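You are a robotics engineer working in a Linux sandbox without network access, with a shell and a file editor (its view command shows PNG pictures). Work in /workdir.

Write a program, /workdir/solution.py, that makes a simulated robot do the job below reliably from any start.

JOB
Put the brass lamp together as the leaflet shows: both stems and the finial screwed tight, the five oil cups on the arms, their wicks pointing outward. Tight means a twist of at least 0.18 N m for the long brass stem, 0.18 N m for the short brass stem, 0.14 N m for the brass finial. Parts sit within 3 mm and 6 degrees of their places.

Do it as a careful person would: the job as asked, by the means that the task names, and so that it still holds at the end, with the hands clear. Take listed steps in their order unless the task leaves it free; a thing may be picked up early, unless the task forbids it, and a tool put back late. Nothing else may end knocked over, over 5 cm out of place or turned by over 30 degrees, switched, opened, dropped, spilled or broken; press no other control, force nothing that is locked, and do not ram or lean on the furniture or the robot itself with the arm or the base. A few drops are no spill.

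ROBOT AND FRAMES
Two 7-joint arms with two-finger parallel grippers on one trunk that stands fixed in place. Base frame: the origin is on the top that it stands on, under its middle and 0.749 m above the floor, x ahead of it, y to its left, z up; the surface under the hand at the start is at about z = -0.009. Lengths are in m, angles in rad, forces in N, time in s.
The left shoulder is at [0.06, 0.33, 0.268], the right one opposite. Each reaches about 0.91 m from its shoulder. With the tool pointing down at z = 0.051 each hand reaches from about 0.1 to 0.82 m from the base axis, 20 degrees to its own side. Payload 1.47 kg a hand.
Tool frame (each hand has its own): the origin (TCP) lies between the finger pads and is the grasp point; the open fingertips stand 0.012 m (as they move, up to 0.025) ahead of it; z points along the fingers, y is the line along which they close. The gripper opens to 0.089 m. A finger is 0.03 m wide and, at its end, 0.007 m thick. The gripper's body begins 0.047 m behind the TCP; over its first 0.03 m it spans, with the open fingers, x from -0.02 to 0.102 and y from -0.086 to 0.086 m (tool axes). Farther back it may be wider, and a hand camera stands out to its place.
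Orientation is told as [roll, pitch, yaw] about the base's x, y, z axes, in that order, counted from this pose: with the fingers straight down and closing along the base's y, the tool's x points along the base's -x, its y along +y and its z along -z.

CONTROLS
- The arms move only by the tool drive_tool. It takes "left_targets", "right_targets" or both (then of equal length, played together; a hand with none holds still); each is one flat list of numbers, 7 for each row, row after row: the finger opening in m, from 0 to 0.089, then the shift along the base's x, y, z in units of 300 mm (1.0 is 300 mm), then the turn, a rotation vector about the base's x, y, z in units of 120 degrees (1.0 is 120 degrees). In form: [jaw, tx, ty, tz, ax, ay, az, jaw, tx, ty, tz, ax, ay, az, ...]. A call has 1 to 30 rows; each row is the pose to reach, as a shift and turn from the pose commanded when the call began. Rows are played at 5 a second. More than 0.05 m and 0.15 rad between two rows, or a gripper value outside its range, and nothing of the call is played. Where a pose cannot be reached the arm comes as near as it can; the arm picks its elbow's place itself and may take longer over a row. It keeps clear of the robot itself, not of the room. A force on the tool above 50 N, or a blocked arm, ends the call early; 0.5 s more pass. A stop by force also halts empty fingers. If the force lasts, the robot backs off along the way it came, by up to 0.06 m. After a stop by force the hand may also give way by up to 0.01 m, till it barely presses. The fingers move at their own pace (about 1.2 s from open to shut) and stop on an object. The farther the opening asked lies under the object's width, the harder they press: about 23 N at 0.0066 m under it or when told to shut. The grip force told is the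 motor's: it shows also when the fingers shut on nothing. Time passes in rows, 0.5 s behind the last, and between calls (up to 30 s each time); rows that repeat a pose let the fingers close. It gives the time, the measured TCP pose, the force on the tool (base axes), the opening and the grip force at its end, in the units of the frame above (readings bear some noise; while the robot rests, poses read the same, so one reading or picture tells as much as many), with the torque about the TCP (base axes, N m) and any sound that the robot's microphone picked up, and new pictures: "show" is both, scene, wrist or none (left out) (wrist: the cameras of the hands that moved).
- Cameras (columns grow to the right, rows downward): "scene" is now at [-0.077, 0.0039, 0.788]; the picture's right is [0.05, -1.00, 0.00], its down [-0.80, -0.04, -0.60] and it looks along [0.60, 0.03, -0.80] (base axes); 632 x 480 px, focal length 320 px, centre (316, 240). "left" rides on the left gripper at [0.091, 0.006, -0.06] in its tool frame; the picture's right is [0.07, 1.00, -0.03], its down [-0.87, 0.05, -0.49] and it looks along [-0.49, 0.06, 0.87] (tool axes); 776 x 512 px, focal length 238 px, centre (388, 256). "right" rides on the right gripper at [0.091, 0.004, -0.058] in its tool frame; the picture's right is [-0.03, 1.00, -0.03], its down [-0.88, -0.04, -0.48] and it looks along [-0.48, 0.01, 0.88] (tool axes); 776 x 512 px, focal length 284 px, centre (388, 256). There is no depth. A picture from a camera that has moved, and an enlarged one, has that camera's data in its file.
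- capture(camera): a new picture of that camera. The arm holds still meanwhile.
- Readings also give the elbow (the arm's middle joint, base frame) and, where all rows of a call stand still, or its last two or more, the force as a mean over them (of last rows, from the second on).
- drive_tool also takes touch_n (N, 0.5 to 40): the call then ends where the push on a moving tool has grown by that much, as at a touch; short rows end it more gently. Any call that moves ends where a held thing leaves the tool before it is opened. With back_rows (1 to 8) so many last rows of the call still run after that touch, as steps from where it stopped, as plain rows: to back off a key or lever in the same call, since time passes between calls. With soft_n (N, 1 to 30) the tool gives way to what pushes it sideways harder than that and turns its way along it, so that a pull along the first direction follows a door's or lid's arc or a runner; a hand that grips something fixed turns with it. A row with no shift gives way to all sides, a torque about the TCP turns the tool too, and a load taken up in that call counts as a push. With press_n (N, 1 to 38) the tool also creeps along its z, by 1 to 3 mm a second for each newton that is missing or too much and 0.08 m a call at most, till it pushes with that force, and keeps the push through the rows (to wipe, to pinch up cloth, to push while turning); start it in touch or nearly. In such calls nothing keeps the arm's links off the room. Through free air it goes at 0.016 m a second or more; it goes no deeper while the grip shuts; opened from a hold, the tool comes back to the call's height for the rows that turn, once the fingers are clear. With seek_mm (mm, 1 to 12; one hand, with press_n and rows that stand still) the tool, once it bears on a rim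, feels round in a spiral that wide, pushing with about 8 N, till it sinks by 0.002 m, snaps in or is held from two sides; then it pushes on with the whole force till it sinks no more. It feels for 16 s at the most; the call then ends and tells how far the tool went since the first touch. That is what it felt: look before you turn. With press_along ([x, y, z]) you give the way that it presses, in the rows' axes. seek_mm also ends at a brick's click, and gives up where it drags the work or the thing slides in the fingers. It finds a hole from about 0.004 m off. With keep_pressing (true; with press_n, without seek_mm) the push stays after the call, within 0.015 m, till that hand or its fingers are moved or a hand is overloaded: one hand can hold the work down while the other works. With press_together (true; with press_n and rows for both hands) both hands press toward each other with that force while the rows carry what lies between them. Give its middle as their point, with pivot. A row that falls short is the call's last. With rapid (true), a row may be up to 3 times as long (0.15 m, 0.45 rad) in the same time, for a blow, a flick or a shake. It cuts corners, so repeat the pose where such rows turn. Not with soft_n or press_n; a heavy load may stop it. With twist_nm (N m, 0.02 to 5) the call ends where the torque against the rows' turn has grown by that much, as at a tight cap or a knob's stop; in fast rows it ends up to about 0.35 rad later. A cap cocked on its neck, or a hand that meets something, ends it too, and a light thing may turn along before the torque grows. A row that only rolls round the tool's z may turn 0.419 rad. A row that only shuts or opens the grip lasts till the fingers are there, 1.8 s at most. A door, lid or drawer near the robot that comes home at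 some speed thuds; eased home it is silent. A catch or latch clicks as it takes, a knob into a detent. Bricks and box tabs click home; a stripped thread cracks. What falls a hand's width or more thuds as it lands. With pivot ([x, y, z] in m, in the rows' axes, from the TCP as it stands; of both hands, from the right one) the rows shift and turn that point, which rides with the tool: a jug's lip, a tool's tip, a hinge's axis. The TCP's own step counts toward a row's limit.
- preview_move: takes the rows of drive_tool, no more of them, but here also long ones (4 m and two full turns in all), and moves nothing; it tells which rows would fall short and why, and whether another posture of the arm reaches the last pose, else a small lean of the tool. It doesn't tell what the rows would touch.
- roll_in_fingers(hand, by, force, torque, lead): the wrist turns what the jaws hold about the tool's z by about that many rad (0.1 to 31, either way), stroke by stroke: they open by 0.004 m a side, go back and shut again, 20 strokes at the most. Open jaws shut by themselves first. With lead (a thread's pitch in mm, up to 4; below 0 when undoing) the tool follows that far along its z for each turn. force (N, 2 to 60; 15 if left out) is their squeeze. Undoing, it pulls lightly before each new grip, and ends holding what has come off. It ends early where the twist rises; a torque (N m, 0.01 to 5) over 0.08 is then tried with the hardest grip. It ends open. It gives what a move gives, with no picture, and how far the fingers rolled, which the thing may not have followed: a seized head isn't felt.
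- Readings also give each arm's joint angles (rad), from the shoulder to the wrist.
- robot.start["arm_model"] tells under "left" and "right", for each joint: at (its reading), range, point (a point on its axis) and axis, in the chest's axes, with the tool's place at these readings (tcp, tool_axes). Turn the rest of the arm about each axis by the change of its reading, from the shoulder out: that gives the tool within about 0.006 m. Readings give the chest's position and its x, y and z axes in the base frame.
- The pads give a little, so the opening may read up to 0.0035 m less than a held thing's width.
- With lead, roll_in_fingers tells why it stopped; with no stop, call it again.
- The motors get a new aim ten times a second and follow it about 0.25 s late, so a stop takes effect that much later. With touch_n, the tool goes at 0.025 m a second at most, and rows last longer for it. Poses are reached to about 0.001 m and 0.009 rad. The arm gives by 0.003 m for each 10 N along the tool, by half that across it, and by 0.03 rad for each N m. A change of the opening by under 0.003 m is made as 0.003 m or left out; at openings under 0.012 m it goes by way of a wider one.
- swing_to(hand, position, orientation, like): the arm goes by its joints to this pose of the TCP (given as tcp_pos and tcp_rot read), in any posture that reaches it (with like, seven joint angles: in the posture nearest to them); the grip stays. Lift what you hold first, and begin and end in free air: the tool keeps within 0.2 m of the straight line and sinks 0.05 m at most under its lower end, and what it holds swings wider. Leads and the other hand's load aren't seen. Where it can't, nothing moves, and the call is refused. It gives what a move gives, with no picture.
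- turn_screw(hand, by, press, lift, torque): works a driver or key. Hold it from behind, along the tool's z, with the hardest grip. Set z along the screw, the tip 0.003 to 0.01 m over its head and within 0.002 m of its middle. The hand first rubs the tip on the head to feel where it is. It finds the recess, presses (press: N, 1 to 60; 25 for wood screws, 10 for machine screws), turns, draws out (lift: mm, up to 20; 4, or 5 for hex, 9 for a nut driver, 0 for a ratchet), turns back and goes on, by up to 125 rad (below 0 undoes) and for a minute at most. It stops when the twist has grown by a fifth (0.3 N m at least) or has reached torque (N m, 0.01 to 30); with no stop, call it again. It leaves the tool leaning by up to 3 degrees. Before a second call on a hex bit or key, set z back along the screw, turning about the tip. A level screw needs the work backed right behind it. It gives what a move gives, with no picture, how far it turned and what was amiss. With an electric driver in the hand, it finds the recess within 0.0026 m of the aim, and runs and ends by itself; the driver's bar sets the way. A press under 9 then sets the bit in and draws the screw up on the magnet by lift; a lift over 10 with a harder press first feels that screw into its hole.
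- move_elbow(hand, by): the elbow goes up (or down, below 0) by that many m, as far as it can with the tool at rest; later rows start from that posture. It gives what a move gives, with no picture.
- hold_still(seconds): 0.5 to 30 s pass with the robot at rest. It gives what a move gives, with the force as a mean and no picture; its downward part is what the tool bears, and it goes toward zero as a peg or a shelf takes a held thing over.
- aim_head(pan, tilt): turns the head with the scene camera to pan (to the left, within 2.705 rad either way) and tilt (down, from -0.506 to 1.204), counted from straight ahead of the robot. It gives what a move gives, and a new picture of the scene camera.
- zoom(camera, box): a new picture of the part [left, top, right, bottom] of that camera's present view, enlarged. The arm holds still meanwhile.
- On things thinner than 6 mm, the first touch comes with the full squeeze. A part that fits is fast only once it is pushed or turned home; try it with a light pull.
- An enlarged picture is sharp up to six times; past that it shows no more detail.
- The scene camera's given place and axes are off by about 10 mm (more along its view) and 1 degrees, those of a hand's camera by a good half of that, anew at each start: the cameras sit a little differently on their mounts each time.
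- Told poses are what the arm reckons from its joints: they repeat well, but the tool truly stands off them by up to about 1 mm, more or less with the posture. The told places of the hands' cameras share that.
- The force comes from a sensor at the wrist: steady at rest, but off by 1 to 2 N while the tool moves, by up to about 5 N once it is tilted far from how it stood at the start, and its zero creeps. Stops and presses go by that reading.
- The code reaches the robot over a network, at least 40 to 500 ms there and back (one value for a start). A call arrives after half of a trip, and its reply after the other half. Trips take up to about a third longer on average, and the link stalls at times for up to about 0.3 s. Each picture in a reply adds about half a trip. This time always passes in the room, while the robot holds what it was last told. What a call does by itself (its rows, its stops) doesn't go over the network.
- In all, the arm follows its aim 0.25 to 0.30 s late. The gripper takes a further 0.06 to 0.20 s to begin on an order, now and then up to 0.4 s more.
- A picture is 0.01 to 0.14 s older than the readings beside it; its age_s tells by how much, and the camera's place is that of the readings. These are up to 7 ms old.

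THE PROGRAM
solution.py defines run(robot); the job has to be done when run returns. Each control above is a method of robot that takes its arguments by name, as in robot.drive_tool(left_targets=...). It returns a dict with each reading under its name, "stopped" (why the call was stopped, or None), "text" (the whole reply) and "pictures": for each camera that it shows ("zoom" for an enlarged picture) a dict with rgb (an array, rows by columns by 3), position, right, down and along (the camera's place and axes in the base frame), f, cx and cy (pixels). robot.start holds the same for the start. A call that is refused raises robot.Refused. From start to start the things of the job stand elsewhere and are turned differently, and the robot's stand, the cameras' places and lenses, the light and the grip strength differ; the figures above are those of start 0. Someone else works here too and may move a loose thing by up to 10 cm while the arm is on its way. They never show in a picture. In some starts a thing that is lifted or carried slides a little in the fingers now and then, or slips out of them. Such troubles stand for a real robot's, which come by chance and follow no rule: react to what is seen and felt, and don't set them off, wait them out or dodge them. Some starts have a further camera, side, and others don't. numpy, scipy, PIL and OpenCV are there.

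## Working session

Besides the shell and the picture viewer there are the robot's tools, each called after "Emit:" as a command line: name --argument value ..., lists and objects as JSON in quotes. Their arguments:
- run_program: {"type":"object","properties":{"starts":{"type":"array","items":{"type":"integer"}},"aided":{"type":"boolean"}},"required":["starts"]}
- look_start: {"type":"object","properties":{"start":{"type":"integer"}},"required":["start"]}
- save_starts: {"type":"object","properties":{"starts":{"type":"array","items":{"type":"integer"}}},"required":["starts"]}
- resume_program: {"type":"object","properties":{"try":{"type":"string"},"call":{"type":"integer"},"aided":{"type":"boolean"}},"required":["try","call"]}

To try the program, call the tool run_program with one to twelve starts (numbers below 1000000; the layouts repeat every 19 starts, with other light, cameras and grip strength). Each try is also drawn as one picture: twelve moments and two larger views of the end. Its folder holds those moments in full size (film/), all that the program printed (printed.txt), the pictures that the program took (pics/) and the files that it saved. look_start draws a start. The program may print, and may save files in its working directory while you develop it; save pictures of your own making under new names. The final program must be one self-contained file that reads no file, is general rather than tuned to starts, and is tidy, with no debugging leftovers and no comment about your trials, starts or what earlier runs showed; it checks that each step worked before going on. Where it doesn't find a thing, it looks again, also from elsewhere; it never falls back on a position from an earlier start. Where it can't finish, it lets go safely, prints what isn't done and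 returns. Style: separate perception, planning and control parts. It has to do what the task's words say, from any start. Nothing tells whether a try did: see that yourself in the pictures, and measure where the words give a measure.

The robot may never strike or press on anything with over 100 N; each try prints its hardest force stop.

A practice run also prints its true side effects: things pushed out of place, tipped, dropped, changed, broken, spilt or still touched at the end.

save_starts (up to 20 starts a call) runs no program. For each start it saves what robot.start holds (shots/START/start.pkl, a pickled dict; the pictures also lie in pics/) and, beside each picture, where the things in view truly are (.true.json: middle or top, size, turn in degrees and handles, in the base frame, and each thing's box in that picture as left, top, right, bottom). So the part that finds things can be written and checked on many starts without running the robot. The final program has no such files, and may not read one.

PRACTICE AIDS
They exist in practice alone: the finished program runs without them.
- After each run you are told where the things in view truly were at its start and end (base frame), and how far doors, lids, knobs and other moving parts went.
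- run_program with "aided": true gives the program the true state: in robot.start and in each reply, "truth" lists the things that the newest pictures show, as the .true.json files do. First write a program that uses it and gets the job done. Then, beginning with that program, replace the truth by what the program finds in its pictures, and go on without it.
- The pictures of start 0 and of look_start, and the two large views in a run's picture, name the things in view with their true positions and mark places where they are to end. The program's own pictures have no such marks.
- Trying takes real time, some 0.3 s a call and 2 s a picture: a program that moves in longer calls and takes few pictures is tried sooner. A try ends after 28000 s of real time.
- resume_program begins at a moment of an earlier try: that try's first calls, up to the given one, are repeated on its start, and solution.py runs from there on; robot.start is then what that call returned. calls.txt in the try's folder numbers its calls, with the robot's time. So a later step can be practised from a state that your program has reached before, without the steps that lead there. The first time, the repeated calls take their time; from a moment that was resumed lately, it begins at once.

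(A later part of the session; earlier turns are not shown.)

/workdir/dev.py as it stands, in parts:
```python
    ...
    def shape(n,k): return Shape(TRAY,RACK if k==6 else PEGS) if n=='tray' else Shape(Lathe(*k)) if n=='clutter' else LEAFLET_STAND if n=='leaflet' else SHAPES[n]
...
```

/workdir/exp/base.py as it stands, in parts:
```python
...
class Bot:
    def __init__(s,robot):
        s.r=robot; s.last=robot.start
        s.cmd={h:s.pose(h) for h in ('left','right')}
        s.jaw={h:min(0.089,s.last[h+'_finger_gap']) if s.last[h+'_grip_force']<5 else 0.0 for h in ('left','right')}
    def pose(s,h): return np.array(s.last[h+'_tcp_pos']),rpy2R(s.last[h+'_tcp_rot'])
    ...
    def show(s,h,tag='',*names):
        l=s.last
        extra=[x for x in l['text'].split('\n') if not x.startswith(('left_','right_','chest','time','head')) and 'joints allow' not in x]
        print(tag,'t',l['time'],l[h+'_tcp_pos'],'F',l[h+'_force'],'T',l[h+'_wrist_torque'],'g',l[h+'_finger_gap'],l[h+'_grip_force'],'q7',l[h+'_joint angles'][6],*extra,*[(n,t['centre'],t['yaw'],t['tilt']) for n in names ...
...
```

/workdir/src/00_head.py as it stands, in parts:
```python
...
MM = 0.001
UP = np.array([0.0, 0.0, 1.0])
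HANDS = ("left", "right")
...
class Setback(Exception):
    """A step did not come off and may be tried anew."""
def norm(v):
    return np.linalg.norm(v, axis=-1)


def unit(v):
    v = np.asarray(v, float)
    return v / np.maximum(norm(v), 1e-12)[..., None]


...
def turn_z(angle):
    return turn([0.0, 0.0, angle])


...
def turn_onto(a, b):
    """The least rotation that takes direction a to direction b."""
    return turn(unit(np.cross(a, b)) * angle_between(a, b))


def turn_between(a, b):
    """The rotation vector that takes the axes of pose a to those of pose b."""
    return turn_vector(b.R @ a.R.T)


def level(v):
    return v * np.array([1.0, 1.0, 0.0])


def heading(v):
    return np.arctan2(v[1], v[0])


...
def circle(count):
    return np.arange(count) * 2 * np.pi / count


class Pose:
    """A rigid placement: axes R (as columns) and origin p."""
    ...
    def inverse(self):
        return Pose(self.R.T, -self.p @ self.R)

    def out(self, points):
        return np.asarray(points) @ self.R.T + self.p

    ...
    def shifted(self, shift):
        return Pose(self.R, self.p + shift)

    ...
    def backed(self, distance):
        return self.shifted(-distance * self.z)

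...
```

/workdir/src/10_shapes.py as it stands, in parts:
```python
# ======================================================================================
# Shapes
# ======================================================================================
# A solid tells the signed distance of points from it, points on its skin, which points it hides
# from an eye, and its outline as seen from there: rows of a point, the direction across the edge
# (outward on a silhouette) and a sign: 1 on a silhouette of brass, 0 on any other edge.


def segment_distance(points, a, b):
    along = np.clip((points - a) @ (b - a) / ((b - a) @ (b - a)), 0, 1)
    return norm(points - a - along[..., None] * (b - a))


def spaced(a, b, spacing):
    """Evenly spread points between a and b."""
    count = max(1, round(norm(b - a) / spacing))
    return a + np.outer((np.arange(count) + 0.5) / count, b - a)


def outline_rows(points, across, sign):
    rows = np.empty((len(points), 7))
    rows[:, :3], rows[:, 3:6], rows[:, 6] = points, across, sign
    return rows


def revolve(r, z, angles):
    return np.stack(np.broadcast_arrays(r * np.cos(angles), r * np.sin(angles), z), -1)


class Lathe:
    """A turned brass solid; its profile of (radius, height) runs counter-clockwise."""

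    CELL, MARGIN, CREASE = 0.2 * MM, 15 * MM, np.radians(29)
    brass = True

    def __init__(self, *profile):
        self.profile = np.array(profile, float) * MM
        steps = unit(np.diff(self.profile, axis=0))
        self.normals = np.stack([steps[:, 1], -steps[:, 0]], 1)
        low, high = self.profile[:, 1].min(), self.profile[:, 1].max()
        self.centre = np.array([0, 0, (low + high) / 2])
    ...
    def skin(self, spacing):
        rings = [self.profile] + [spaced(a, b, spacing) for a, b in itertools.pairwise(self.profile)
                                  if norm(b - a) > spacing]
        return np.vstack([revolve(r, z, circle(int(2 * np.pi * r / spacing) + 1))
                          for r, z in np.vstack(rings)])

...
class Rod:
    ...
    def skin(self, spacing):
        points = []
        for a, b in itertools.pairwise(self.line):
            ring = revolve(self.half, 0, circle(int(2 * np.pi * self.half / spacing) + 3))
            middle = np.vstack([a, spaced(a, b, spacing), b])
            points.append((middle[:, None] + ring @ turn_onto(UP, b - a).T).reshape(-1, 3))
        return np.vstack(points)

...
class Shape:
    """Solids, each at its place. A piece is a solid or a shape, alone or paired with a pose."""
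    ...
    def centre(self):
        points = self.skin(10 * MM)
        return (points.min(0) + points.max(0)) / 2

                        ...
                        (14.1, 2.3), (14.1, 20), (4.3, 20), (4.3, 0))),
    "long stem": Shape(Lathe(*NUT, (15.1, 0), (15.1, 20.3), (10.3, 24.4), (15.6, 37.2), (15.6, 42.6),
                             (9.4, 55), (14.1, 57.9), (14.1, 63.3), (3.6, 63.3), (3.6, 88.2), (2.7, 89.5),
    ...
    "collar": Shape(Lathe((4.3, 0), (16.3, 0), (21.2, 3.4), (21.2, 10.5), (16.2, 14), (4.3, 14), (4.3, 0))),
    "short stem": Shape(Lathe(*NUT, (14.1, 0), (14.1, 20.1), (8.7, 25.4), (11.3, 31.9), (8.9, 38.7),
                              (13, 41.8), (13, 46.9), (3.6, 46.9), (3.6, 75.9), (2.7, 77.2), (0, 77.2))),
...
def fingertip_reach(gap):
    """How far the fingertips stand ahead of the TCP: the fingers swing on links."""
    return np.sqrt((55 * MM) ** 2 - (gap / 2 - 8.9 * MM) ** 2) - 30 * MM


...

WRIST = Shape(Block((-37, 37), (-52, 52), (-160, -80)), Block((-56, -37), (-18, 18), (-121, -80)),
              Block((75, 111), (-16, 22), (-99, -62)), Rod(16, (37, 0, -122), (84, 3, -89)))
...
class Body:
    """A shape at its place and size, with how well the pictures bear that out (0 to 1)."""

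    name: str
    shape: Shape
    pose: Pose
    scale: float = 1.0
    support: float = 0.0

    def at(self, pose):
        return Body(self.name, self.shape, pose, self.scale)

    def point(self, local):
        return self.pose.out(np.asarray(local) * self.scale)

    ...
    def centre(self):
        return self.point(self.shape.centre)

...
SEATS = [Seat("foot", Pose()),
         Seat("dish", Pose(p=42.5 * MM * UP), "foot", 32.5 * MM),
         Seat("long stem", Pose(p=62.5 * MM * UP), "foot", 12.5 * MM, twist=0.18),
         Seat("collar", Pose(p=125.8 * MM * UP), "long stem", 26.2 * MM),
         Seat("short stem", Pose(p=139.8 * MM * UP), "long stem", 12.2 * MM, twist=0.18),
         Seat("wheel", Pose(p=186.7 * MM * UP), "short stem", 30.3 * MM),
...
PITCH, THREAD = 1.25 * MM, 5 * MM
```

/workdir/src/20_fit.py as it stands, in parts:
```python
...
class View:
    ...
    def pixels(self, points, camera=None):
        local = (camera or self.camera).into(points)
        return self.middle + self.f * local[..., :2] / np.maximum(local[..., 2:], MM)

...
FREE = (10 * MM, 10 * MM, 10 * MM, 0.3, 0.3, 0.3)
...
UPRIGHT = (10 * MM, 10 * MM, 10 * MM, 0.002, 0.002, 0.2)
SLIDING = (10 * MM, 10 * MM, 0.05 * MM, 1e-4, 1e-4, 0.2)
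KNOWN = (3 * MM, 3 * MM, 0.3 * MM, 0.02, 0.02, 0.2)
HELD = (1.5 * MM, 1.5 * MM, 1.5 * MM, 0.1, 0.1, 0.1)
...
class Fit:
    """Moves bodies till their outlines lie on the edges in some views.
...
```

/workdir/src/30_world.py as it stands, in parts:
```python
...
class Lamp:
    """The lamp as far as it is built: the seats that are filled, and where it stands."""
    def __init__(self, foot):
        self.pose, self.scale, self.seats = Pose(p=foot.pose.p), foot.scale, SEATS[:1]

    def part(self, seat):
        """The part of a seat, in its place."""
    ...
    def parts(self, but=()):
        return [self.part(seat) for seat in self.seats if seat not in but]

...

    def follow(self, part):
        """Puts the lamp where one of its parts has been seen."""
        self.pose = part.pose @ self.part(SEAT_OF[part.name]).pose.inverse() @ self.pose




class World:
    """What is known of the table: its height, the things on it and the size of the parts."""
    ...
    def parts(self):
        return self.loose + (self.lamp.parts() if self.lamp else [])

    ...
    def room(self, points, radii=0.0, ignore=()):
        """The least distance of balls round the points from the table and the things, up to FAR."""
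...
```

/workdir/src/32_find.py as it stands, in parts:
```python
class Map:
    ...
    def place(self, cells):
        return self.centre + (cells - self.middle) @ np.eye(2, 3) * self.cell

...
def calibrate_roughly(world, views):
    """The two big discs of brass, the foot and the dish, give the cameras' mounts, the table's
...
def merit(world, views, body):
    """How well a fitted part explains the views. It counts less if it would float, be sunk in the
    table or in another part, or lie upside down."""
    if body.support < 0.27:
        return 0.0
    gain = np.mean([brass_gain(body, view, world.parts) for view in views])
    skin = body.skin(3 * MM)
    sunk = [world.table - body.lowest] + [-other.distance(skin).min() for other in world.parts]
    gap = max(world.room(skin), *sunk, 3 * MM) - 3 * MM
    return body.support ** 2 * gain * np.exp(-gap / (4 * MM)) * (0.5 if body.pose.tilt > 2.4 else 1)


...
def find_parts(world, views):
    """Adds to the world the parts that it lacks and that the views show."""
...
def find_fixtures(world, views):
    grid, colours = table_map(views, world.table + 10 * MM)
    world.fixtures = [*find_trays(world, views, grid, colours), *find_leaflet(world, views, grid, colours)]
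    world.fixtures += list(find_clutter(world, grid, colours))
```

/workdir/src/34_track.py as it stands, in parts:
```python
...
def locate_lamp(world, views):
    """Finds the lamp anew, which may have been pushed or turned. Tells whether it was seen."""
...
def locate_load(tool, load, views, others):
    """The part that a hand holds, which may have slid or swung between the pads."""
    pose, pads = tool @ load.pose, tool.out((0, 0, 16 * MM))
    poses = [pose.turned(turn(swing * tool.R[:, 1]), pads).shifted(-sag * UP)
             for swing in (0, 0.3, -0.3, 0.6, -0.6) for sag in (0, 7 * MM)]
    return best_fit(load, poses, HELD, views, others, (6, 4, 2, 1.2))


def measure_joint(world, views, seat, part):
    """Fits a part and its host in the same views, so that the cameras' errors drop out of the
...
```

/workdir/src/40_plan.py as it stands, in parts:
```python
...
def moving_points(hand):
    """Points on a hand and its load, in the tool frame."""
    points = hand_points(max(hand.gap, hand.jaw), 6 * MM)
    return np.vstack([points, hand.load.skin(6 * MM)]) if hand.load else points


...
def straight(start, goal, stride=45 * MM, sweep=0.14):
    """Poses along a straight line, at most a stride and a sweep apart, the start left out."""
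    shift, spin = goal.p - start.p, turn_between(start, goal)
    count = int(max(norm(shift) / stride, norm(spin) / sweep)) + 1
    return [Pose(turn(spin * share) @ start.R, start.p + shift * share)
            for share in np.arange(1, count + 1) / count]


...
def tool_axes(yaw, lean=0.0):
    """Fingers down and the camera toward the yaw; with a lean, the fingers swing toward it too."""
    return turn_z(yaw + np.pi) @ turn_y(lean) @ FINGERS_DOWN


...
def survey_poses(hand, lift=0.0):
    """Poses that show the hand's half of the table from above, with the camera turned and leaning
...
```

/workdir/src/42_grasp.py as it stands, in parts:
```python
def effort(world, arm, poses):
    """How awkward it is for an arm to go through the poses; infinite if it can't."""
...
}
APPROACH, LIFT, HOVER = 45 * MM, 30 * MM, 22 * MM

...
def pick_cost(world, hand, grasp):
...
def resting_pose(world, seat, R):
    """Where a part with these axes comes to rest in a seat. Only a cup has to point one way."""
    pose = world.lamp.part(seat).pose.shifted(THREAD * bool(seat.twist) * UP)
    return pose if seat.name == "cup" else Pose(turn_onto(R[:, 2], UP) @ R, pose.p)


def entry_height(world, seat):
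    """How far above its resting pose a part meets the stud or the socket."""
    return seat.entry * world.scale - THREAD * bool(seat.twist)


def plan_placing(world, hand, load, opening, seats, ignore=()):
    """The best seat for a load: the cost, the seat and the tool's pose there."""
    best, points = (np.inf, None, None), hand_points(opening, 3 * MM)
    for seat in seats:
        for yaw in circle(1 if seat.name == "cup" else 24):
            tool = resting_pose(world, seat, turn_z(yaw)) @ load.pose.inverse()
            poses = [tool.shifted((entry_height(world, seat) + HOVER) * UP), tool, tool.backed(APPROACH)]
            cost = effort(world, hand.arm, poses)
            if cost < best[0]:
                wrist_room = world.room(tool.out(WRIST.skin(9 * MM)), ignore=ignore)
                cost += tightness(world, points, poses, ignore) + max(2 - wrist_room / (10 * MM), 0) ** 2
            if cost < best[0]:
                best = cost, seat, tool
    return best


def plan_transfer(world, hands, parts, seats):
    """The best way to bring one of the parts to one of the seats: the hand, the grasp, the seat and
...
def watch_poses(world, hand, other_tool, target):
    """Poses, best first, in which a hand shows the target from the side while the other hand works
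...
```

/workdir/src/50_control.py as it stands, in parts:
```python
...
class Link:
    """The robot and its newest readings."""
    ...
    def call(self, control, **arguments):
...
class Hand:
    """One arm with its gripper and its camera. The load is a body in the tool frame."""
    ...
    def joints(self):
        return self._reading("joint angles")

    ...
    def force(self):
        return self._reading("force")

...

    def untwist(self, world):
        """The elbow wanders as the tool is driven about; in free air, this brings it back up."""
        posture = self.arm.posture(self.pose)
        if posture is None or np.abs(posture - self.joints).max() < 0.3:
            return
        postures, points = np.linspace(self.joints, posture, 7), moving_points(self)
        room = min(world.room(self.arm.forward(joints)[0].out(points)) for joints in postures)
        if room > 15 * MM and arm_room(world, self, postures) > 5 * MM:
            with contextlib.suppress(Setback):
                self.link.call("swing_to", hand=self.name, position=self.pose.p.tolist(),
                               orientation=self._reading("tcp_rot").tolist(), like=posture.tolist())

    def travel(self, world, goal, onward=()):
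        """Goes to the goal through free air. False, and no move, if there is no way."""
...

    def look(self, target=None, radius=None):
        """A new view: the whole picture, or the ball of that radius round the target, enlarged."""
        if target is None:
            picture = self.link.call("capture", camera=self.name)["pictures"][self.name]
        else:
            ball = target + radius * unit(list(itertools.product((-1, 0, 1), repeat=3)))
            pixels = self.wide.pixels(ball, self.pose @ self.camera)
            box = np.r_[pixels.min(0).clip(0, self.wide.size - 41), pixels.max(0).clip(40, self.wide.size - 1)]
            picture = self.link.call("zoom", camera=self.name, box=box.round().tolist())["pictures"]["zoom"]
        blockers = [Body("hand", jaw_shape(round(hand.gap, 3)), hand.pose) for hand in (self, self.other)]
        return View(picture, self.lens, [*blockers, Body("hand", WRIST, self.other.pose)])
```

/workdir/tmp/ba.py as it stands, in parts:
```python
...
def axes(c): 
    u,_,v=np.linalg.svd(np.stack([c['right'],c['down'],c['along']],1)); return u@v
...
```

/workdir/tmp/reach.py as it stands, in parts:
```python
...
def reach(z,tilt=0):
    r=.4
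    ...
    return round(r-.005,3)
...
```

```bash
cd /workdir && python - <<'E'
p='src/20_fit.py'; s=open(p).read()
s=s.replace("KNOWN = (3 * MM, 3 * MM, 0.3 * MM,","KNOWN = (3 * MM, 3 * MM, 0.05 * MM,")
open(p,'w').write(s)

p='src/42_grasp.py'; s=open(p).read()
s=s.replace("45 * MM, 30 * MM, 22 * MM","45 * MM, 38 * MM, 20 * MM")
s=s.replace('''def plan_placing(world, hand, load, opening, seats, ignore=()):
    """The best seat for a load: the cost, the seat and the tool's pose there."""''','''def plan_placing(world, hand, load, opening, seats, ignore=(), near=None):
    """The best seat for a load: the cost, the seat and the tool's pose there. A pose that was
    planned before is kept near, if it can be."""''')
s=s.replace('''            cost = effort(world, hand.arm, poses)
''','''            cost = 3 * norm(turn_between(near, tool)) if near else 0
            if cost < best[0]:
                cost += effort(world, hand.arm, poses)
''')
s+='''

def screwing_poses(world, hand, part):
    """Poses, best first, in which a hand can turn an upright part from above, its palm close over it."""
    top = part.skin(3 * MM)[:, 2].max()
    height = max(top - PALM + 4 * MM, part.pose.p[2] + fingertip_reach(0.028) + 3 * MM)
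    poses = [Pose(tool_axes(yaw), level(part.centre) + height * UP) for yaw in circle(12)]
    costs = [effort(world, hand.arm, [pose.backed(HOVER), pose]) for pose in poses]
    return sorted(zip(costs, poses), key=lambda option: option[0] + 0.2 * norm(turn_between(hand.pose, option[1])))


def plan_drawing_near(world, hands):
    """The shift along the table that brings a far lamp within easy reach, clear of the other things."""
    lamp, rest = world.lamp, World()
    rest.table, rest.fixtures, rest.loose = -np.inf, world.fixtures, world.loose
    rim = lamp.part(SEATS[0]).point(revolve(65 * MM, 5 * MM, circle(60)))

    def cost(shift):
        rooms = [rest.room(rim + share * shift) for share in np.linspace(0, 1, 6)]
        far = min(norm(level(lamp.pose.p + shift - hand.arm.shoulder)) for hand in hands)
        strayed = norm(lamp.pose.p + shift - lamp.first_place)
        excess = np.maximum([far - 0.64, far - 0.665, strayed - 42 * MM, 25 * MM - rooms[-1], norm(shift)], 0)
        return excess @ (1, 6, 3, 1, 0.1) if min(rooms) > min(5 * MM, rooms[0] - MM) else np.inf

    shifts = [revolve(length * MM, 0, way) for length in (0, 20, 30, 40, 60, 80, 110, 140) for way in circle(16)]
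    return min(shifts, key=cost)
'''
open(p,'w').write(s)
p='src/30_world.py'; s=open(p).read()
s=s.replace('''foot.scale, SEATS[:1]
''','''foot.scale, SEATS[:1]
        self.first_place = foot.pose.p
''')
open(p,'w').write(s)
p='src/10_shapes.py'; s=open(p).read()
s=s.replace("WRIST = Shape(","PALM = 46 * MM\nWRIST = Shape(")
open(p,'w').write(s)

p='src/32_find.py'; s=open(p).read()
s+='''

def read_table(world, views):
    """Finds all that is on the table in views from above. The first time, this also calibrates."""
    world.loose = []
    if not world.lamp:
        calibrate_roughly(world, views)
    elif not locate_lamp(world, views):
        raise Setback("the lamp is not in sight")
    find_fixtures(world, views)
    find_parts(world, views)
    if not world.lamp:
        foot = world.loose[0]
        doubts = dict.fromkeys(world.loose, FREE) | {foot: UPRIGHT}
        Fit(doubts, views, world.fixtures, calibrate=True).run(5, 3, 2, 1.5)
        if foot.support < DOUBTFUL:
            raise Setback("the lamp's foot is not in sight")
        for fixture in world.fixtures:
            fixture.pose = fixture.pose.shifted((foot.pose.p[2] - world.table) * UP)
        world.table, world.scale, world.lamp = foot.pose.p[2], foot.scale, Lamp(world.loose.pop(0))
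'''
s=s.replace("if body.support < 0.27:","if body.support < DOUBTFUL:")
open(p,'w').write(s)

p='src/50_control.py'; s=open(p).read()
a=s.index('    def follow('); b=s.index('    def untwist(')
s=s[:a]+'''    def _drive(self, shifts, spins, **options):
        """Plays rows of shifts and turns. Tells why the robot stopped short, or None."""
        rows = np.column_stack([[self.jaw] * len(shifts), np.divide(shifts, 0.3), np.degrees(spins) / 120])
        reply = self.link.call("drive_tool", **{f"{self.name}_targets": rows.ravel().tolist()}, **options)
        return reply["stopped"]

    def follow(self, poses, **options):
        """Drives through the poses, one a row. The arm's aim goes in steps of a millimetre and
        half a degree, so nothing finer is asked of it."""
        for first in range(0, len(poses), 30):
            start, rows = self.pose, poses[first:first + 30]
            spins = np.array([turn_between(start, pose) for pose in rows])
            stopped = self._drive([(pose.p - start.p).round(3) for pose in rows],
                                  spins * (norm(spins) > 0.008)[:, None], **options)
            if stopped:
                return stopped
        return None

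    def move(self, goal, stride=45 * MM, **options):
        return self.follow(straight(self.pose, goal, stride), **options)

    def roll(self, angle, sink=0.0, rate=0.4, **options):
        """Turns about the tool's axis, by the rate in each row, and goes along that axis."""
        count = int(abs(angle) / rate) + 1
        steps = np.outer(np.arange(1, count + 1) / count, self.pose.z)
        return self._drive(steps * sink, steps * angle, **options)

    @property
    def free_roll(self):
        """How far the wrist can roll back and on."""
        return np.sort((self.arm.limits[6] + (0.1, -0.1) - self.joints[6]) * (self.arm.axes[6] @ self.arm.tool.z))

    def open(self, opening):
        self.jaw, self.load = min(opening, self.WIDEST), None
        self.follow([self.pose])

    def grip(self, width):
        """Shuts the fingers with their full force on something of this width. Tells if it is there."""
        self.jaw = max(width - 16 * MM, 0)
        self.follow([self.pose])
        return self.holds and abs(self.gap - width) < 7 * MM

    @property
    def holds(self):
        return self.gap > self.jaw + 3 * MM

'''+s[b:]
s=s.replace('''    def look(self''','''    def faces(self, target):
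        """Whether the target is near enough and within the camera's picture."""
        camera = self.pose @ self.camera
        return norm(target - camera.p) < 0.5 and self.wide.holds(self.wide.pixels(target, camera), 10)

    def look(self''')
open(p,'w').write(s)

open('src/60_job.py','w').write('''# ======================================================================================
# Job
# ======================================================================================


class Assembly:
    """The steps of the leaflet. Each one checks its result and raises a setback if that is amiss."""

    def __init__(self, robot):
        link = Link(robot)
        self.world, self.hands = World(), [Hand(link, name) for name in HANDS]
        self.hands[0].other, self.hands[1].other = self.hands[::-1]
        self.surveys = 0

    # ---- getting about and looking ----

    def go(self, hand, goal, onward=()):
        """Travels to the goal; if there is no way, first the other hand and then this one go home."""
        for mover in (None, hand.other, hand):
            if mover:
                mover.travel(self.world, mover.home)
            if hand.travel(self.world, goal, onward):
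                return
        raise Setback(f"the {hand.name} hand finds no way")

    def go_home(self):
        for hand in self.hands:
            if not hand.travel(self.world, hand.home):
                hand.move(hand.pose.shifted(max(hand.home.p[2] - hand.pose.p[2], 0) * UP))
        for hand in self.hands:
            if norm(hand.pose.p - hand.home.p) > 10 * MM:
                self.go(hand, hand.home)

    def survey(self):
        """Looks over the whole table with both hands, each time from another height."""
        lift, views = (0, 70 * MM, 30 * MM)[self.surveys % 3], []
        self.surveys += 1
        self.go_home()
        for hand in self.hands:
            hand.jaw = hand.WIDEST
            for pose in survey_poses(hand, lift):
                if self.world.room(pose.out(moving_points(hand))) > 20 * MM and hand.travel(self.world, pose):
                    views.append(hand.look())
            self.go(hand, hand.home)
        read_table(self.world, views)

    def views_of(self, target, radius):
        return [hand.look(target, radius) for hand in self.hands if hand.faces(target)]

    def post_watch(self, hand, other_tool, target):
        """Brings a hand to where its camera shows the other hand's work from the side."""
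        hand.jaw = hand.WIDEST
        for pose in watch_poses(self.world, hand, other_tool, target)[:6]:
            if hand.travel(self.world, pose):
                return
        self.go(hand, hand.home)

    def check_lamp(self):
        whole = self.world.lamp.whole
        views = self.views_of(whole.centre, whole.radius + 10 * MM)
        if not locate_lamp(self.world, views):
            locate_lamp(self.world, [hand.look() for hand in self.hands])

    # ---- taking a part ----

    def take(self, hand, grasp):
        world, part, planned = self.world, grasp.part, grasp.tool
        hand.jaw = grasp.opening
        self.go(hand, planned.backed(APPROACH), [planned, planned.shifted(LIFT * UP)])
        others = [body for body in world.bodies if body is not part]
        Fit({part: KNOWN}, [hand.look(part.centre, part.radius + 12 * MM)], others).run(5, 3, 1.5, 1.2)
        note("look", hand, part)
        if part.support < DOUBTFUL:
            world.loose.remove(part)
            raise Setback(f"the {part.name} is no longer where it was")
        if norm(grasp.tool.p - planned.p) > 3 * MM and pick_cost(world, hand, grasp) == np.inf:
            raise Setback(f"the {part.name} has shifted")
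        hand.follow(straight(grasp.tool.backed(APPROACH), grasp.tool, 4 * MM), touch_n=5)
        short = (grasp.tool.p - hand.pose.p) @ grasp.tool.z
        note("down", hand, short=short)
        if short > 4 * MM or not hand.grip(grasp.width):
            world.loose.remove(part)
            self.let_go(hand, grasp.opening)
            raise Setback(f"the fingers missed the {part.name}")
        note("grip", hand, width=grasp.width)
        world.loose.remove(part)
        hand.load = part.at(hand.pose.inverse() @ part.pose)
        hand.move(hand.pose.shifted(LIFT * UP), 8 * MM)
        self.check_load(hand, [hand.look(hand.pose.out(hand.load.centre), part.radius + 10 * MM)])

    def check_load(self, hand, views):
        """The part in a hand, as the views show it."""
        if not hand.holds:
            raise Setback(f"the {hand.load.name} has slipped out")
        part = locate_load(hand.pose, hand.load, views, self.world.parts)
        note("load", hand, part, moved=(hand.pose.inverse() @ part.pose).p - hand.load.pose.p)
        if part.support < DOUBTFUL:
            raise Setback(f"the {part.name} is not seen in the fingers")
        hand.load = part.at(hand.pose.inverse() @ part.pose)
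        return part

    def let_go(self, hand, opening):
        hand.open(opening)
        hand.move(hand.pose.backed(APPROACH), 12 * MM)

    # ---- putting it in its place ----

    def insert(self, hand, seat):
        """Lines the load up with its stud or socket, by the views of both hands, and lets it down."""
        world, entry, misses = self.world, entry_height(self.world, seat), 0
        for _ in range(12):
            base = hand.pose.out(hand.load.pose.p)
            views = self.views_of(base, max(hand.load.radius + 5 * MM, 45 * MM))
            part = self.check_load(hand, views)
            if not measure_joint(world, views, seat, part):
                self.check_lamp()
                continue
            hand.load = part.at(hand.pose.inverse() @ part.pose)
            rest = resting_pose(world, seat, part.pose.R)
            height, aside = (part.pose.p - rest.p)[2], norm(level(part.pose.p - rest.p))
            note("joint", hand, part, off=part.pose.p - rest.p, turn=np.degrees(turn_between(rest, part.pose)) / 1e3)
            if height < 1.8 * MM and aside < 2 * MM:
                return part
            entered = height < entry - 2.5 * MM and aside < 2 * MM
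            if not entered:
                goal = rest.shifted((entry + 4 * MM) * UP) @ hand.load.pose.inverse()
                if height < entry + 2 * MM:
                    hand.move(hand.pose.shifted((entry + 4 * MM - height) * UP), 5 * MM)
                    misses += 1
                step = norm(goal.p - hand.pose.p) + 0.1 * norm(turn_between(goal, hand.pose))
                hand.move(goal.shifted(revolve(0.6 * MM * max(misses - 1, 0), 0, 2.4 * misses)), 8 * MM)
                if step > 4 * MM:
                    continue
                height = entry + 4 * MM
            self.lower(hand, height, 6 if entered else 3)
        raise Setback(f"the {seat.name} does not go into its place")

    def lower(self, hand, depth, touch):
        """Lets the load down gently; where it rubs on one side, the hand gives way to the other."""
        floor, free = hand.pose.p[2] - depth, hand.force
        for _ in range(4):
            stopped = hand.move(Pose(hand.pose.R, level(hand.pose.p) + floor * UP), 1.3 * MM, touch_n=touch)
            push = hand.force - free
            note("lower", hand, left=hand.pose.p[2] - floor, push=push / 1e3, stopped=stopped)
            if not stopped or hand.pose.p[2] < floor + 1.5 * MM or norm(level(push)) < 1.2:
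                return
            hand.move(hand.pose.shifted(MM * unit(level(push))))

    def confirm(self, seat, part):
        """The part as it sits after the hand has let go of it."""
        views = self.views_of(part.centre, part.radius + 15 * MM)
        Fit({part: HELD}, views, self.world.parts).run(5, 3)
        seen = measure_joint(self.world, views, seat, part)
        rest = self.world.lamp.part(seat).pose
        note("confirm", None, part, off=part.pose.p - rest.p, turn=np.degrees(turn_between(rest, part.pose)) / 1e3)
        if not seen:
            raise Setback(f"the {seat.name} is not seen in its place")
        return part

    def draw_near(self, hand):
        """Slides a far lamp, which the hand holds, within easy reach."""
        shift = plan_drawing_near(self.world, self.hands)
        if norm(shift):
            start = hand.pose
            hand.move(start.shifted(shift), 3 * MM, touch_n=16)
            self.world.lamp.pose = self.world.lamp.pose.shifted(level(hand.pose.p - start.p))
            note("drawn", hand, shift=shift)

    def mount(self, name):
        """Takes a part of this name and puts it in its place. Gives the seat and the part."""
        world = self.world
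        seats = [seat for seat in SEATS if seat.name == name and seat not in world.lamp.seats]
        part = min((part for part in world.loose if part.name == name), key=lambda part: part.centre[2])
        plan = plan_transfer(world, self.hands, [part], seats)
        if plan is None:
            raise Setback(f"there is no way to take the {name}")
        hand, grasp, seat, tool = plan
        note("plan", hand, kind=str(grasp.kind[1:]), place=np.multiply(grasp.kind[0].place, MM))
        joint = world.lamp.part(seat).point(seat.entry * UP)
        self.post_watch(hand.other, tool.shifted(entry_height(world, seat) * UP), joint)
        self.take(hand, grasp)
        self.check_lamp()
        opening = grasp.width + 10 * MM
        _, seat, tool = plan_placing(world, hand, hand.load, opening, seats, near=tool)
        if seat is None:
            raise Setback(f"the {name} can't be put in place as it is held")
        self.go(hand, tool.shifted((entry_height(world, seat) + HOVER) * UP), [tool])
        part = self.insert(hand, seat)
        if name == "dish":
            self.draw_near(hand)
        part.pose = hand.pose @ hand.load.pose
        self.let_go(hand, opening)
        return seat, self.confirm(seat, part)

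    # ---- screwing ----

    def screw(self, seat, part):
        world = self.world
        options = {hand: screwing_poses(world, hand, part) for hand in self.hands}
        hand = min(self.hands, key=lambda hand: options[hand][0][0] + 2 * norm(hand.pose.p - part.centre))
        width = 2 * norm(level(part.skin(3 * MM) - part.centre)).max()
        self.post_watch(hand.other, options[hand][0][1], part.pose.p)
        hand.jaw = width + 30 * MM
        if not any(cost < np.inf and hand.travel(world, pose.backed(HOVER), [pose]) for cost, pose in options[hand]):
            raise Setback(f"no hand gets over the {seat.name}")
        self.confirm(seat, part)
        tool = screwing_poses(world, hand, part)[0][1]
        tool = Pose(turn_onto(hand.pose.z, -UP) @ hand.pose.R, level(world.lamp.pose.p) + tool.p * UP)
        hand.jaw = width + 14 * MM
        hand.move(tool, 4 * MM, touch_n=5)
        for _ in range(8):
            hand.roll(hand.free_roll[0])
            free = hand.torque
            hand.grip(width)
            note("stroke", hand)
            angle = hand.free_roll[1]
            stopped = hand.roll(angle, round(angle / (2 * np.pi) * PITCH, 3), twist_nm=0.1)
            note("rolled", hand, twist=(hand.torque - free) / 1e3, stopped=stopped)
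            hand.open(width + 10 * MM)
            if stopped:
                break
        hand.roll(min(hand.free_roll[1] - 2, 0))
        free, press = hand.torque, {}
        if seat.name != "finial":
            hand.move(hand.pose.shifted(-10 * MM * UP), 1.3 * MM, touch_n=3)
            note("palm", hand)
            press = {"press_n": 12}
        hand.grip(width)
        for _ in range(3):
            stopped = hand.roll(0.4, rate=0.05, twist_nm=2 * seat.twist, **press)
            twist = (hand.torque - free)[2]
            note("tight", hand, twist=twist / 1e3, stopped=stopped)
            if twist > 1.5 * seat.twist:
                break
        hand.open(width + 14 * MM)
        hand.move(hand.pose.backed(HOVER), 12 * MM)
        part.pose = world.lamp.part(seat).pose
        self.check_lamp()
        world.loose.remove(part)
        self.confirm(seat, world.lamp.part(seat))

    def step(self, name):
        seat, part = self.mount(name)
        if seat.twist:
            self.world.loose.append(part)
            self.screw(seat, part)
        if name == "wheel":
            self.world.lamp.pose = Pose(turn_z(heading(part.pose.R[:, 0])), self.world.lamp.pose.p)
        self.world.lamp.seats = self.world.lamp.seats + [seat]


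def run(robot):
    job = Assembly(robot)
    job.survey()
    for seat in SEATS[1:]:
        job.step(seat.name)
    job.go_home()
''')
p='src/60_job.py'; s=open(p).read()
s=s.replace("Fit({part: HELD}, views, self.world.parts).run(5, 3)","Fit({part: HELD}, views, self.world.lamp.parts()).run(5, 3)")
open(p,'w').write(s)
E
cat > exp/dbg.py <<'E'
import pickle,time,traceback
np.set_printoptions(precision=2,suppress=True,linewidth=250)
_J=[]; _TRUTH=[]; _N=[0]
_KEY={'foot':'foot','dish':'dish','collar':'collar','wheel':'wheel','cup':'oil cup','long stem':'long','short stem':'short','finial':'finial','lamp':'foot'}
def note(tag,hand=None,part=None,**k):
    r=_J[0].hands[0].link.readings; o='%4d %5.0f %-7s'%(_N[0],r['time'],tag)
    if hand: o+=' %s p%s F%s g%.1f/%.0f'%(hand.name[0],(hand.pose.p*1e3).round(1),hand.force.round(1),hand.gap*1e3,r[hand.name+'_grip_force'])
    if part:
        o+=' <%s s%.2f t%.1f'%(part.name,part.support,np.degrees(part.pose.tilt))
        c=[t for t in _TRUTH if _KEY[part.name] in t['name']]
        if c:
            t=min(c,key=lambda t:norm(t['centre']-part.centre)); o+=' T%s t%d y%d'%((np.array(t['centre'])*1e3).round().astype(int),t['tilt'],t['yaw'])
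            if part.shape.round: o+=' e%s'%((part.centre-t['centre'])*1e3).round(1)
        o+='>'
    for a,v in k.items(): o+=' %s=%s'%(a,v[:70] if isinstance(v,str) else v if v is None else np.round(np.multiply(v,1e3),2))
    print(o)
def dump_world(w):
    def kind(b): return len(b.shape.solids) if b.name=='tray' else b.shape.solids[0][0].profile/MM if b.name=='clutter' else None
    return w.table,w.scale,[[(b.name,kind(b),b.pose.R,b.pose.p,b.scale) for b in L] for L in (w.fixtures,w.loose)],w.lamp and (w.lamp.pose.R,w.lamp.pose.p,[SEATS.index(s) for s in w.lamp.seats],w.lamp.first_place)
def _state():
    j=_J[0]
    return dict(world=dump_world(j.world),readings={k:v for k,v in j.hands[0].link.readings.items() if k not in('pictures',)},hands=[dict(jaw=h.jaw,mount=(h.lens.mount.R,h.lens.mount.p),wood=h.lens.wood,told=(h.told_camera.R,h.told_camera.p),f=h.wide.f,load=h.load and (h.load.name,h.load.pose.R,h.load.pose.p)) for h in j.hands])
_init=Assembly.__init__
def _i(s,r): _init(s,r); _J.append(s)
Assembly.__init__=_i
_call=Link.call
def _c(s,control,**a):
    r=_call(s,control,**a); _N[0]+=1
    if r.get('truth') and r.get('pictures'): _TRUTH[:]=r['truth']
    extra=[x for x in r['text'].split('\n') if not x.startswith(('left_','right_','chest','time','head')) and 'joints allow' not in x and x.strip()]
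    if extra and control not in ('zoom','capture'): print('      #',_N[0],control,' | '.join(extra)[:200])
    if control in('zoom','capture') and _J:
        p=dict(list(r['pictures'].values())[0]); p['rgb']=cv2.imencode('.png',p['rgb'])[1]
        with open('log.pkl','ab') as f: pickle.dump(dict(n=_N[0],cam=a['camera'],pic=p,**_state()),f)
    return r
Link.call=_c
E
cat >> dev.py <<'E'
def note(*a,**k): pass
E
./build.sh exp/dbg.py
```

```text
1964 solution.py
```

Emit:
run_program --starts '[22,13,29]' --aided true

```text
start 22: the program crashed; ended at 504 s after 262 calls; force stops 0; side effects: brass arms is still touched; picture: runs/017_start22/film.png
truly, at the start (base frame, m): brass lamp foot middle [0.49, 0.024, 0.025], turned -168.0 degrees; brass drip dish middle [0.462, -0.324, 0.003], turned 36.0 degrees; brass collar middle [0.573, -0.352, 0.0], turned -33.0 degrees; brass arm wheel middle [0.593, 0.308, 0.002], turned -48.0 degrees; brass oil cup middle [0.675, 0.2, 0.012], turned -80.0 degrees; brass oil cup middle [0.619, 0.224, 0.012], turned -80.0 degrees; brass oil cup middle [0.575, 0.182, 0.012], turned -80.0 degrees; brass oil cup middle [0.519, 0.206, 0.012], turned -80.0 degrees; brass oil cup middle [0.454, 0.246, 0.004], turned -179.0 degrees; long brass stem middle [0.401, -0.119, 0.005], turned 3.0 degrees; short brass stem middle [0.506, -0.115, 0.003], turned 72.0 degrees; brass finial middle [0.538, -0.241, 0.005], turned 19.0 degrees; red cup tray middle [0.559, 0.271, 0.0], turned 100.0 degrees; teal t-shirt middle [0.344, 0.555, 0.022], its own corners (two of the hem, then the upper outer ends) [[0.349, 0.634, -0.008], [0.349, 0.561, -0.008], [0.241, 0.518, -0.009], [0.427, 0.6, -0.009]], the middle of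 its top edge [0.312, 0.475, -0.005], 20% lying open; brass lamp leaflet middle [0.224, 0.128, 0.123], turned 78.0 degrees; red stem tray middle [0.532, -0.305, -0.003], turned 73.0 degrees
truly, at the end (base frame, m): brass lamp foot middle [0.49, 0.028, 0.025], turned -176.0 degrees; brass drip dish middle [0.49, 0.028, 0.039], turned 27.0 degrees; brass collar middle [0.49, 0.029, 0.112], turned -38.0 degrees; brass arm wheel middle [0.495, 0.028, 0.169], turned -90.0 degrees; brass oil cup middle [0.675, 0.2, 0.012], turned -80.0 degrees; brass oil cup middle [0.619, 0.224, 0.012], turned -80.0 degrees; brass oil cup middle [0.575, 0.182, 0.012], turned -80.0 degrees; brass oil cup middle [0.519, 0.206, 0.012], turned -80.0 degrees; brass oil cup middle [0.454, 0.246, 0.004], turned -179.0 degrees; long brass stem middle [0.49, 0.028, 0.089], turned -154.0 degrees; short brass stem middle [0.49, 0.028, 0.154], turned -144.0 degrees; brass finial middle [0.537, -0.239, 0.005], turned 77.0 degrees; brass lamp leaflet middle [0.224, 0.128, 0.123], turned 78.0 degrees; red cup tray middle [0.559, 0.271, 0.0], turned 100.0 degrees; red stem tray middle [0.532, -0.305, -0.003], turned 73.0 degrees
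.69 t0.2 T[495  28 169] t0 y-90> moved=[ 0.41 -0.23 -1.77]
 207   358 joint   l p[486.7  17.4 188. ] F[ 0.2 -0.2  0.5] g44.4/28 <wheel s0.69 t0.1 T[495  28 169] t0 y-90> off=[1.17 0.98 8.4 ] turn=[-0.09 -0.12  0.  ]
      # 208 drive_tool stopped in row 5 (left hand): the force on the tool changed by as much as was asked; the commanded pose now lies on the row's line, as far along as the tool got
 208   360 lower   l p[486.5  17.5 187.9] F[-0.2 -0.1  0.6] g44.4/28 left=8.3 push=[-0.4  0.1  0.1] stopped=stopped in row 5 (left hand): the force on the tool changed by as much
 210   360 load    l p[486.5  17.5 187.9] F[-0.2 -0.1  0.6] g44.4/28 <wheel s0.69 t0.1 T[495  28 169] t0 y-90> moved=[-0.01  0.03 -0.05]
 216   360 load    l p[486.5  17.5 187.9] F[-0.2 -0.1  0.6] g44.4/28 <wheel s0.69 t0.1 T[495  28 169] t0 y-90> moved=[-0.12  0.25 -0.  ]
 222   360 load    l p[486.5  17.5 187.9] F[-0.2 -0.1  0.6] g44.4/28 <wheel s0.69 t0.1 T[495  28 169] t0 y-90> moved=[-0.05  0.02 -0.03]
 228   360 load    l p[486.5  17.5 187.9] F[-0.2 -0.1  0.6] g44.4/28 <wheel s0.69 t0.2 T[495  28 169] t0 y-90> moved=[-0.02 -0.   -0.  ]
 234   360 load    l p[486.5  17.5 187.9] F[-0.2 -0.1  0.6] g44.4/28 <wheel s0.69 t0.2 T[495  28 169] t0 y-90> moved=[-0.   -0.01 -0.01]
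 240   360 load    l p[486.5  17.5 187.9] F[-0.2 -0.1  0.6] g44.4/28 <wheel s0.69 t0.2 T[495  28 169] t0 y-90> moved=[-0.01  0.   -0.01]
 246   360 load    l p[486.5  17.5 187.9] F[-0.2 -0.1  0.6] g44.4/28 <wheel s0.69 t0.2 T[495  28 169] t0 y-90> moved=[ 0.01  0.   -0.02]
 252   360 load    l p[486.5  17.5 187.9] F[-0.2 -0.1  0.6] g44.4/28 <wheel s0.69 t0.3 T[495  28 169] t0 y-90> moved=[0.   0.   0.01]
 258   360 load    l p[486.5  17.5 187.9] F[-0.2 -0.1  0.6] g44.4/28 <wheel s0.69 t0.3 T[495  28 169] t0 y-90> moved=[-0.02 -0.01 -0.02]
Traceback (most recent call last):
  File "solution.py", line 1925, in run
    job.step(seat.name)
    ~~~~~~~~^^^^^^^^^^^
  File "solution.py", line 1912, in step
    seat, part = self.mount(name)
                 ~~~~~~~~~~^^^^^^
  File "solution.py", line 1857, in mount
    part = self.insert(hand, seat)
  File "solution.py", line 1805, in insert
    raise Setback(f"the {seat.name} does not go into its place")
<run_path>.Setback: the wheel does not go into its place

start 13: the program crashed; ended at 399 s after 196 calls; force stops 0; side effects: none; picture: runs/017_start13/film.png
truly, at the start (base frame, m): brass lamp foot middle [0.596, 0.091, 0.033], turned 73.0 degrees; brass drip dish middle [0.491, -0.263, 0.009], turned -61.0 degrees; brass collar middle [0.658, -0.276, 0.006], turned -59.0 degrees; brass arm wheel middle [0.571, 0.367, 0.008], turned 30.0 degrees; brass oil cup middle [0.704, 0.264, 0.019], turned -75.0 degrees; brass oil cup middle [0.639, 0.285, 0.019], turned -75.0 degrees; brass oil cup middle [0.594, 0.234, 0.019], turned -75.0 degrees; brass oil cup middle [0.529, 0.255, 0.019], turned -75.0 degrees; brass oil cup middle [0.455, 0.35, 0.008], turned -63.0 degrees; long brass stem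 middle [0.458, -0.037, 0.011], turned -11.0 degrees; short brass stem middle [0.651, -0.205, 0.013], turned 165.0 degrees; brass finial middle [0.591, -0.029, 0.008], turned 17.0 degrees; brass lamp leaflet middle [0.253, -0.014, 0.128], turned 94.0 degrees; red cup tray middle [0.568, 0.33, 0.005], turned 105.0 degrees; teal t-shirt middle [0.323, 0.634, 0.027], its own corners (two of the hem, then the upper outer ends) [[0.319, 0.713, -0.004], [0.327, 0.641, -0.004], [0.225, 0.585, -0.004], [0.4, 0.688, -0.004]], the middle of its top edge [0.301, 0.55, 0.0], 20% lying open; red stem tray middle [0.569, -0.224, 0.003], turned 86.0 degrees
truly, at the end (base frame, m): brass lamp foot middle [0.596, 0.093, 0.033], turned 64.0 degrees; brass drip dish middle [0.596, 0.093, 0.049], turned -69.0 degrees; brass collar middle [0.597, 0.093, 0.13], turned 117.0 degrees; brass arm wheel middle [0.571, 0.367, 0.008], turned 30.0 degrees; brass oil cup middle [0.704, 0.264, 0.019], turned -75.0 degrees; brass oil cup middle [0.639, 0.285, 0.019], turned -75.0 degrees; brass oil cup middle [0.594, 0.234, 0.019], turned -75.0 degrees; brass oil cup middle [0.529, 0.255, 0.019], turned -75.0 degrees; brass oil cup middle [0.455, 0.35, 0.008], turned -63.0 degrees; long brass stem middle [0.596, 0.093, 0.104], turned 117.0 degrees; short brass stem middle [0.596, 0.093, 0.177], turned 130.0 degrees; brass finial middle [0.592, -0.031, 0.007], turned -40.0 degrees; red cup tray middle [0.568, 0.33, 0.005], turned 105.0 degrees; brass lamp leaflet middle [0.253, -0.014, 0.128], turned 94.0 degrees; red stem tray middle [0.569, -0.224, 0.003], turned 86.0 degrees; teal t-shirt middle [0.323, 0.634, 0.027], its own corners (two of the hem, then the upper outer ends) [[0.319, 0.713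, -0.004], [0.327, 0.641, -0.004], [0.225, 0.585, -0.004], [0.4, 0.688, -0.004]], the middle of its top edge [0.301, 0.55, 0.0], 20% lying open
ount asked; the commanded pose is now the measured one
 181   375 rolled  r p[596.6  92.5 174.2] F[ 0.   0.4 -0.5] g28.4/24 twist=[ 0.05 -0.04 -0.19] stopped=stopped in row 11 (right hand): the torque grew by the amount asked; t
      # 184 drive_tool stopped in row 7 (right hand): the force on the tool changed by as much as was asked; the commanded pose now lies on the row's line, as far along as the tool got
 184   380 palm    r p[597.3  92.4 169.3] F[ 0.3 -0.2 -0.1] g39.6/0
      # 186 drive_tool stopped in row 4 (right hand): the torque grew by the amount asked; the commanded pose is now the measured one
 186   383 tight   r p[597.5  92.5 169.2] F[-0.3  0.3  0.3] g28.0/24 twist=-0.09 stopped=stopped in row 4 (right hand): the torque grew by the amount asked; th
      # 187 drive_tool stopped in row 3 (right hand): the torque grew by the amount asked; the commanded pose is now the measured one
 187   384 tight   r p[597.8  92.5 169.3] F[0.8 0.2 0. ] g28.0/25 twist=-0.11 stopped=stopped in row 3 (right hand): the torque grew by the amount asked; th
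      # 188 drive_tool stopped in row 3 (right hand): the torque grew by the amount asked; the commanded pose is now the measured one
 188   385 tight   r p[598.   92.1 169.3] F[0.9 0.6 0.2] g28.0/25 twist=-0.09 stopped=stopped in row 3 (right hand): the torque grew by the amount asked; th
 194   388 confirm <short stem s0.68 t1.5 T[596  93 177] t0 y130 e[ 0.8 -0.6 -0.7]> off=[ 0.27 -0.14  0.52] turn=[0.08 0.09 0.  ]
 194   388 plan    l p[417.9 102.4 238.7] F[ 0.4  0.6 -0.4] g88.1/0 kind=(0, 9) place=[-11.  -0.  12.]
Traceback (most recent call last):
  File "solution.py", line 1925, in run
    job.step(seat.name)
    ~~~~~~~~^^^^^^^^^^^
  File "solution.py", line 1912, in step
    seat, part = self.mount(name)
                 ~~~~~~~~~~^^^^^^
  File "solution.py", line 1849, in mount
    self.post_watch(hand.other, tool.shifted(entry_height(world, seat) * UP), joint)
    ~~~~~~~~~~~~~~~^^^^^^^^^^^^^^^^^^^^^^^^^^^^^^^^^^^^^^^^^^^^^^^^^^^^^^^^^^^^^^^^^
  File "solution.py", line 1725, in post_watch
    self.go(hand, hand.home)
    ~~~~~~~^^^^^^^^^^^^^^^^^
  File "solution.py", line 1693, in go
    raise Setback(f"the {hand.name} hand finds no way")
<run_path>.Setback: the right hand finds no way

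start 29: the program crashed; ended at 531 s after 269 calls; force stops 0; side effects: brass arms is still touched; picture: runs/017_start29/film.png
truly, at the start (base frame, m): brass lamp foot middle [0.572, 0.023, 0.037], turned -28.0 degrees; brass drip dish middle [0.374, -0.331, 0.013], turned 59.0 degrees; brass collar middle [0.51, -0.376, 0.01], turned -21.0 degrees; brass arm wheel middle [0.533, 0.334, 0.012], turned -8.0 degrees; brass oil cup middle [0.66, 0.218, 0.023], turned -71.0 degrees; brass oil cup middle [0.594, 0.234, 0.023], turned -71.0 degrees; brass oil cup middle [0.553, 0.18, 0.023], turned -71.0 degrees; brass oil cup middle [0.487, 0.197, 0.023], turned -71.0 degrees; brass oil cup middle [0.362, 0.254, 0.01], turned 6.0 degrees; long brass stem middle [0.479, -0.103, 0.015], turned -120.0 degrees; short brass stem middle [0.545, -0.238, 0.042], turned -138.0 degrees; brass finial middle [0.485, -0.3, 0.016], turned -123.0 degrees; red cup tray middle [0.52, 0.275, 0.009], turned 109.0 degrees; brass lamp leaflet middle [0.199, 0.05, 0.131], turned 84.0 degrees; red stem tray middle [0.459, -0.297, 0.007], turned 76.0 degrees; teal t-shirt middle [0.312, 0.583, 0.031], its own corners (two of the hem, then the upper outer ends) [[0.316, 0.662, 0.0], [0.317, 0.59, 0.0], [0.21, 0.544, 0.0], [0.394, 0.63, 0.0]], the middle of its top edge [0.282, 0.502, 0.004], 20% lying open
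truly, at the end (base frame, m): brass lamp foot middle [0.572, 0.027, 0.037], turned -32.0 degrees; brass drip dish middle [0.572, 0.027, 0.052], turned -4.0 degrees; brass collar middle [0.573, 0.027, 0.134], turned -27.0 degrees; brass arm wheel middle [0.574, 0.033, 0.227], turned -18.0 degrees; brass oil cup middle [0.66, 0.218, 0.023], turned -71.0 degrees; brass oil cup middle [0.594, 0.234, 0.023], turned -71.0 degrees; brass oil cup middle [0.553, 0.18, 0.023], turned -71.0 degrees; brass oil cup middle [0.487, 0.197, 0.023], turned -71.0 degrees; brass oil cup middle [0.362, 0.254, 0.01], turned 6.0 degrees; long brass stem middle [0.572, 0.027, 0.108], turned -139.0 degrees; short brass stem middle [0.572, 0.027, 0.18], turned -146.0 degrees; brass finial middle [0.487, -0.301, 0.015], turned -65.0 degrees; brass lamp leaflet middle [0.199, 0.05, 0.131], turned 84.0 degrees; red cup tray middle [0.52, 0.275, 0.009], turned 109.0 degrees; red stem tray middle [0.459, -0.297, 0.007], turned 76.0 degrees
 T[574  33 233] t0 y-18> off=[-0.06 -0.73 34.87] turn=[ 0.01  0.01 -0.  ]
      # 209 drive_tool stopped in row 7 (left hand): the force on the tool changed by as much as was asked; the commanded pose now lies on the row's line, as far along as the tool got
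 209   375 lower   l p[561.1  28.1 244.7] F[ 0.4  0.1 -2.4] g45.6/25 left=29.93 push=[ 0.3 -0.2 -0.1] stopped=stopped in row 7 (left hand): the force on the tool changed by as much
 211   375 load    l p[561.1  28.1 244.7] F[ 0.4  0.1 -2.4] g45.6/25 <wheel s0.73 t0.1 T[574  33 228] t0 y-18> moved=[-0.05  0.23 -0.11]
 217   375 load    l p[561.1  28.1 244.7] F[ 0.4  0.1 -2.4] g45.6/25 <wheel s0.73 t0.1 T[574  33 228] t0 y-18> moved=[-0.11  0.17 -0.03]
 223   375 load    l p[561.1  28.1 244.7] F[ 0.4  0.1 -2.4] g45.6/25 <wheel s0.73 t0.1 T[574  33 227] t0 y-18> moved=[-0.02  0.    0.02]
 229   375 load    l p[561.1  28.1 244.7] F[ 0.4  0.1 -2.4] g45.6/25 <wheel s0.73 t0.1 T[574  33 227] t0 y-18> moved=[-0.05  0.03  0.05]
 235   375 load    l p[561.1  28.1 244.7] F[ 0.4  0.1 -2.4] g45.6/25 <wheel s0.73 t0.2 T[574  33 227] t0 y-18> moved=[-0.04 -0.01 -0.04]
 241   375 load    l p[561.1  28.1 244.7] F[ 0.4  0.1 -2.4] g45.6/25 <wheel s0.73 t0.2 T[574  33 227] t0 y-18> moved=[-0.01 -0.    0.06]
 247   375 load    l p[561.1  28.1 244.7] F[ 0.4  0.1 -2.4] g45.6/25 <wheel s0.73 t0.2 T[574  33 227] t0 y-18> moved=[-0.03 -0.   -0.04]
 253   375 load    l p[561.1  28.1 244.7] F[ 0.4  0.1 -2.4] g45.6/25 <wheel s0.73 t0.3 T[574  33 227] t0 y-18> moved=[-0.03  0.02  0.01]
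 259   375 load    l p[561.1  28.1 244.7] F[ 0.4  0.1 -2.4] g45.6/25 <wheel s0.73 t0.3 T[574  33 227] t0 y-18> moved=[-0.02  0.    0.07]
 265   375 load    l p[561.1  28.1 244.7] F[ 0.4  0.1 -2.4] g45.6/25 <wheel s0.72 t0.4 T[574  33 227] t0 y-18> moved=[-0.02  0.03 -0.03]
Traceback (most recent call last):
  File "solution.py", line 1925, in run
    job.step(seat.name)
    ~~~~~~~~^^^^^^^^^^^
  File "solution.py", line 1912, in step
    seat, part = self.mount(name)
                 ~~~~~~~~~~^^^^^^
  File "solution.py", line 1857, in mount
    part = self.insert(hand, seat)
  File "solution.py", line 1805, in insert
    raise Setback(f"the {seat.name} does not go into its place")
<run_path>.Setback: the wheel does not go into its place
```

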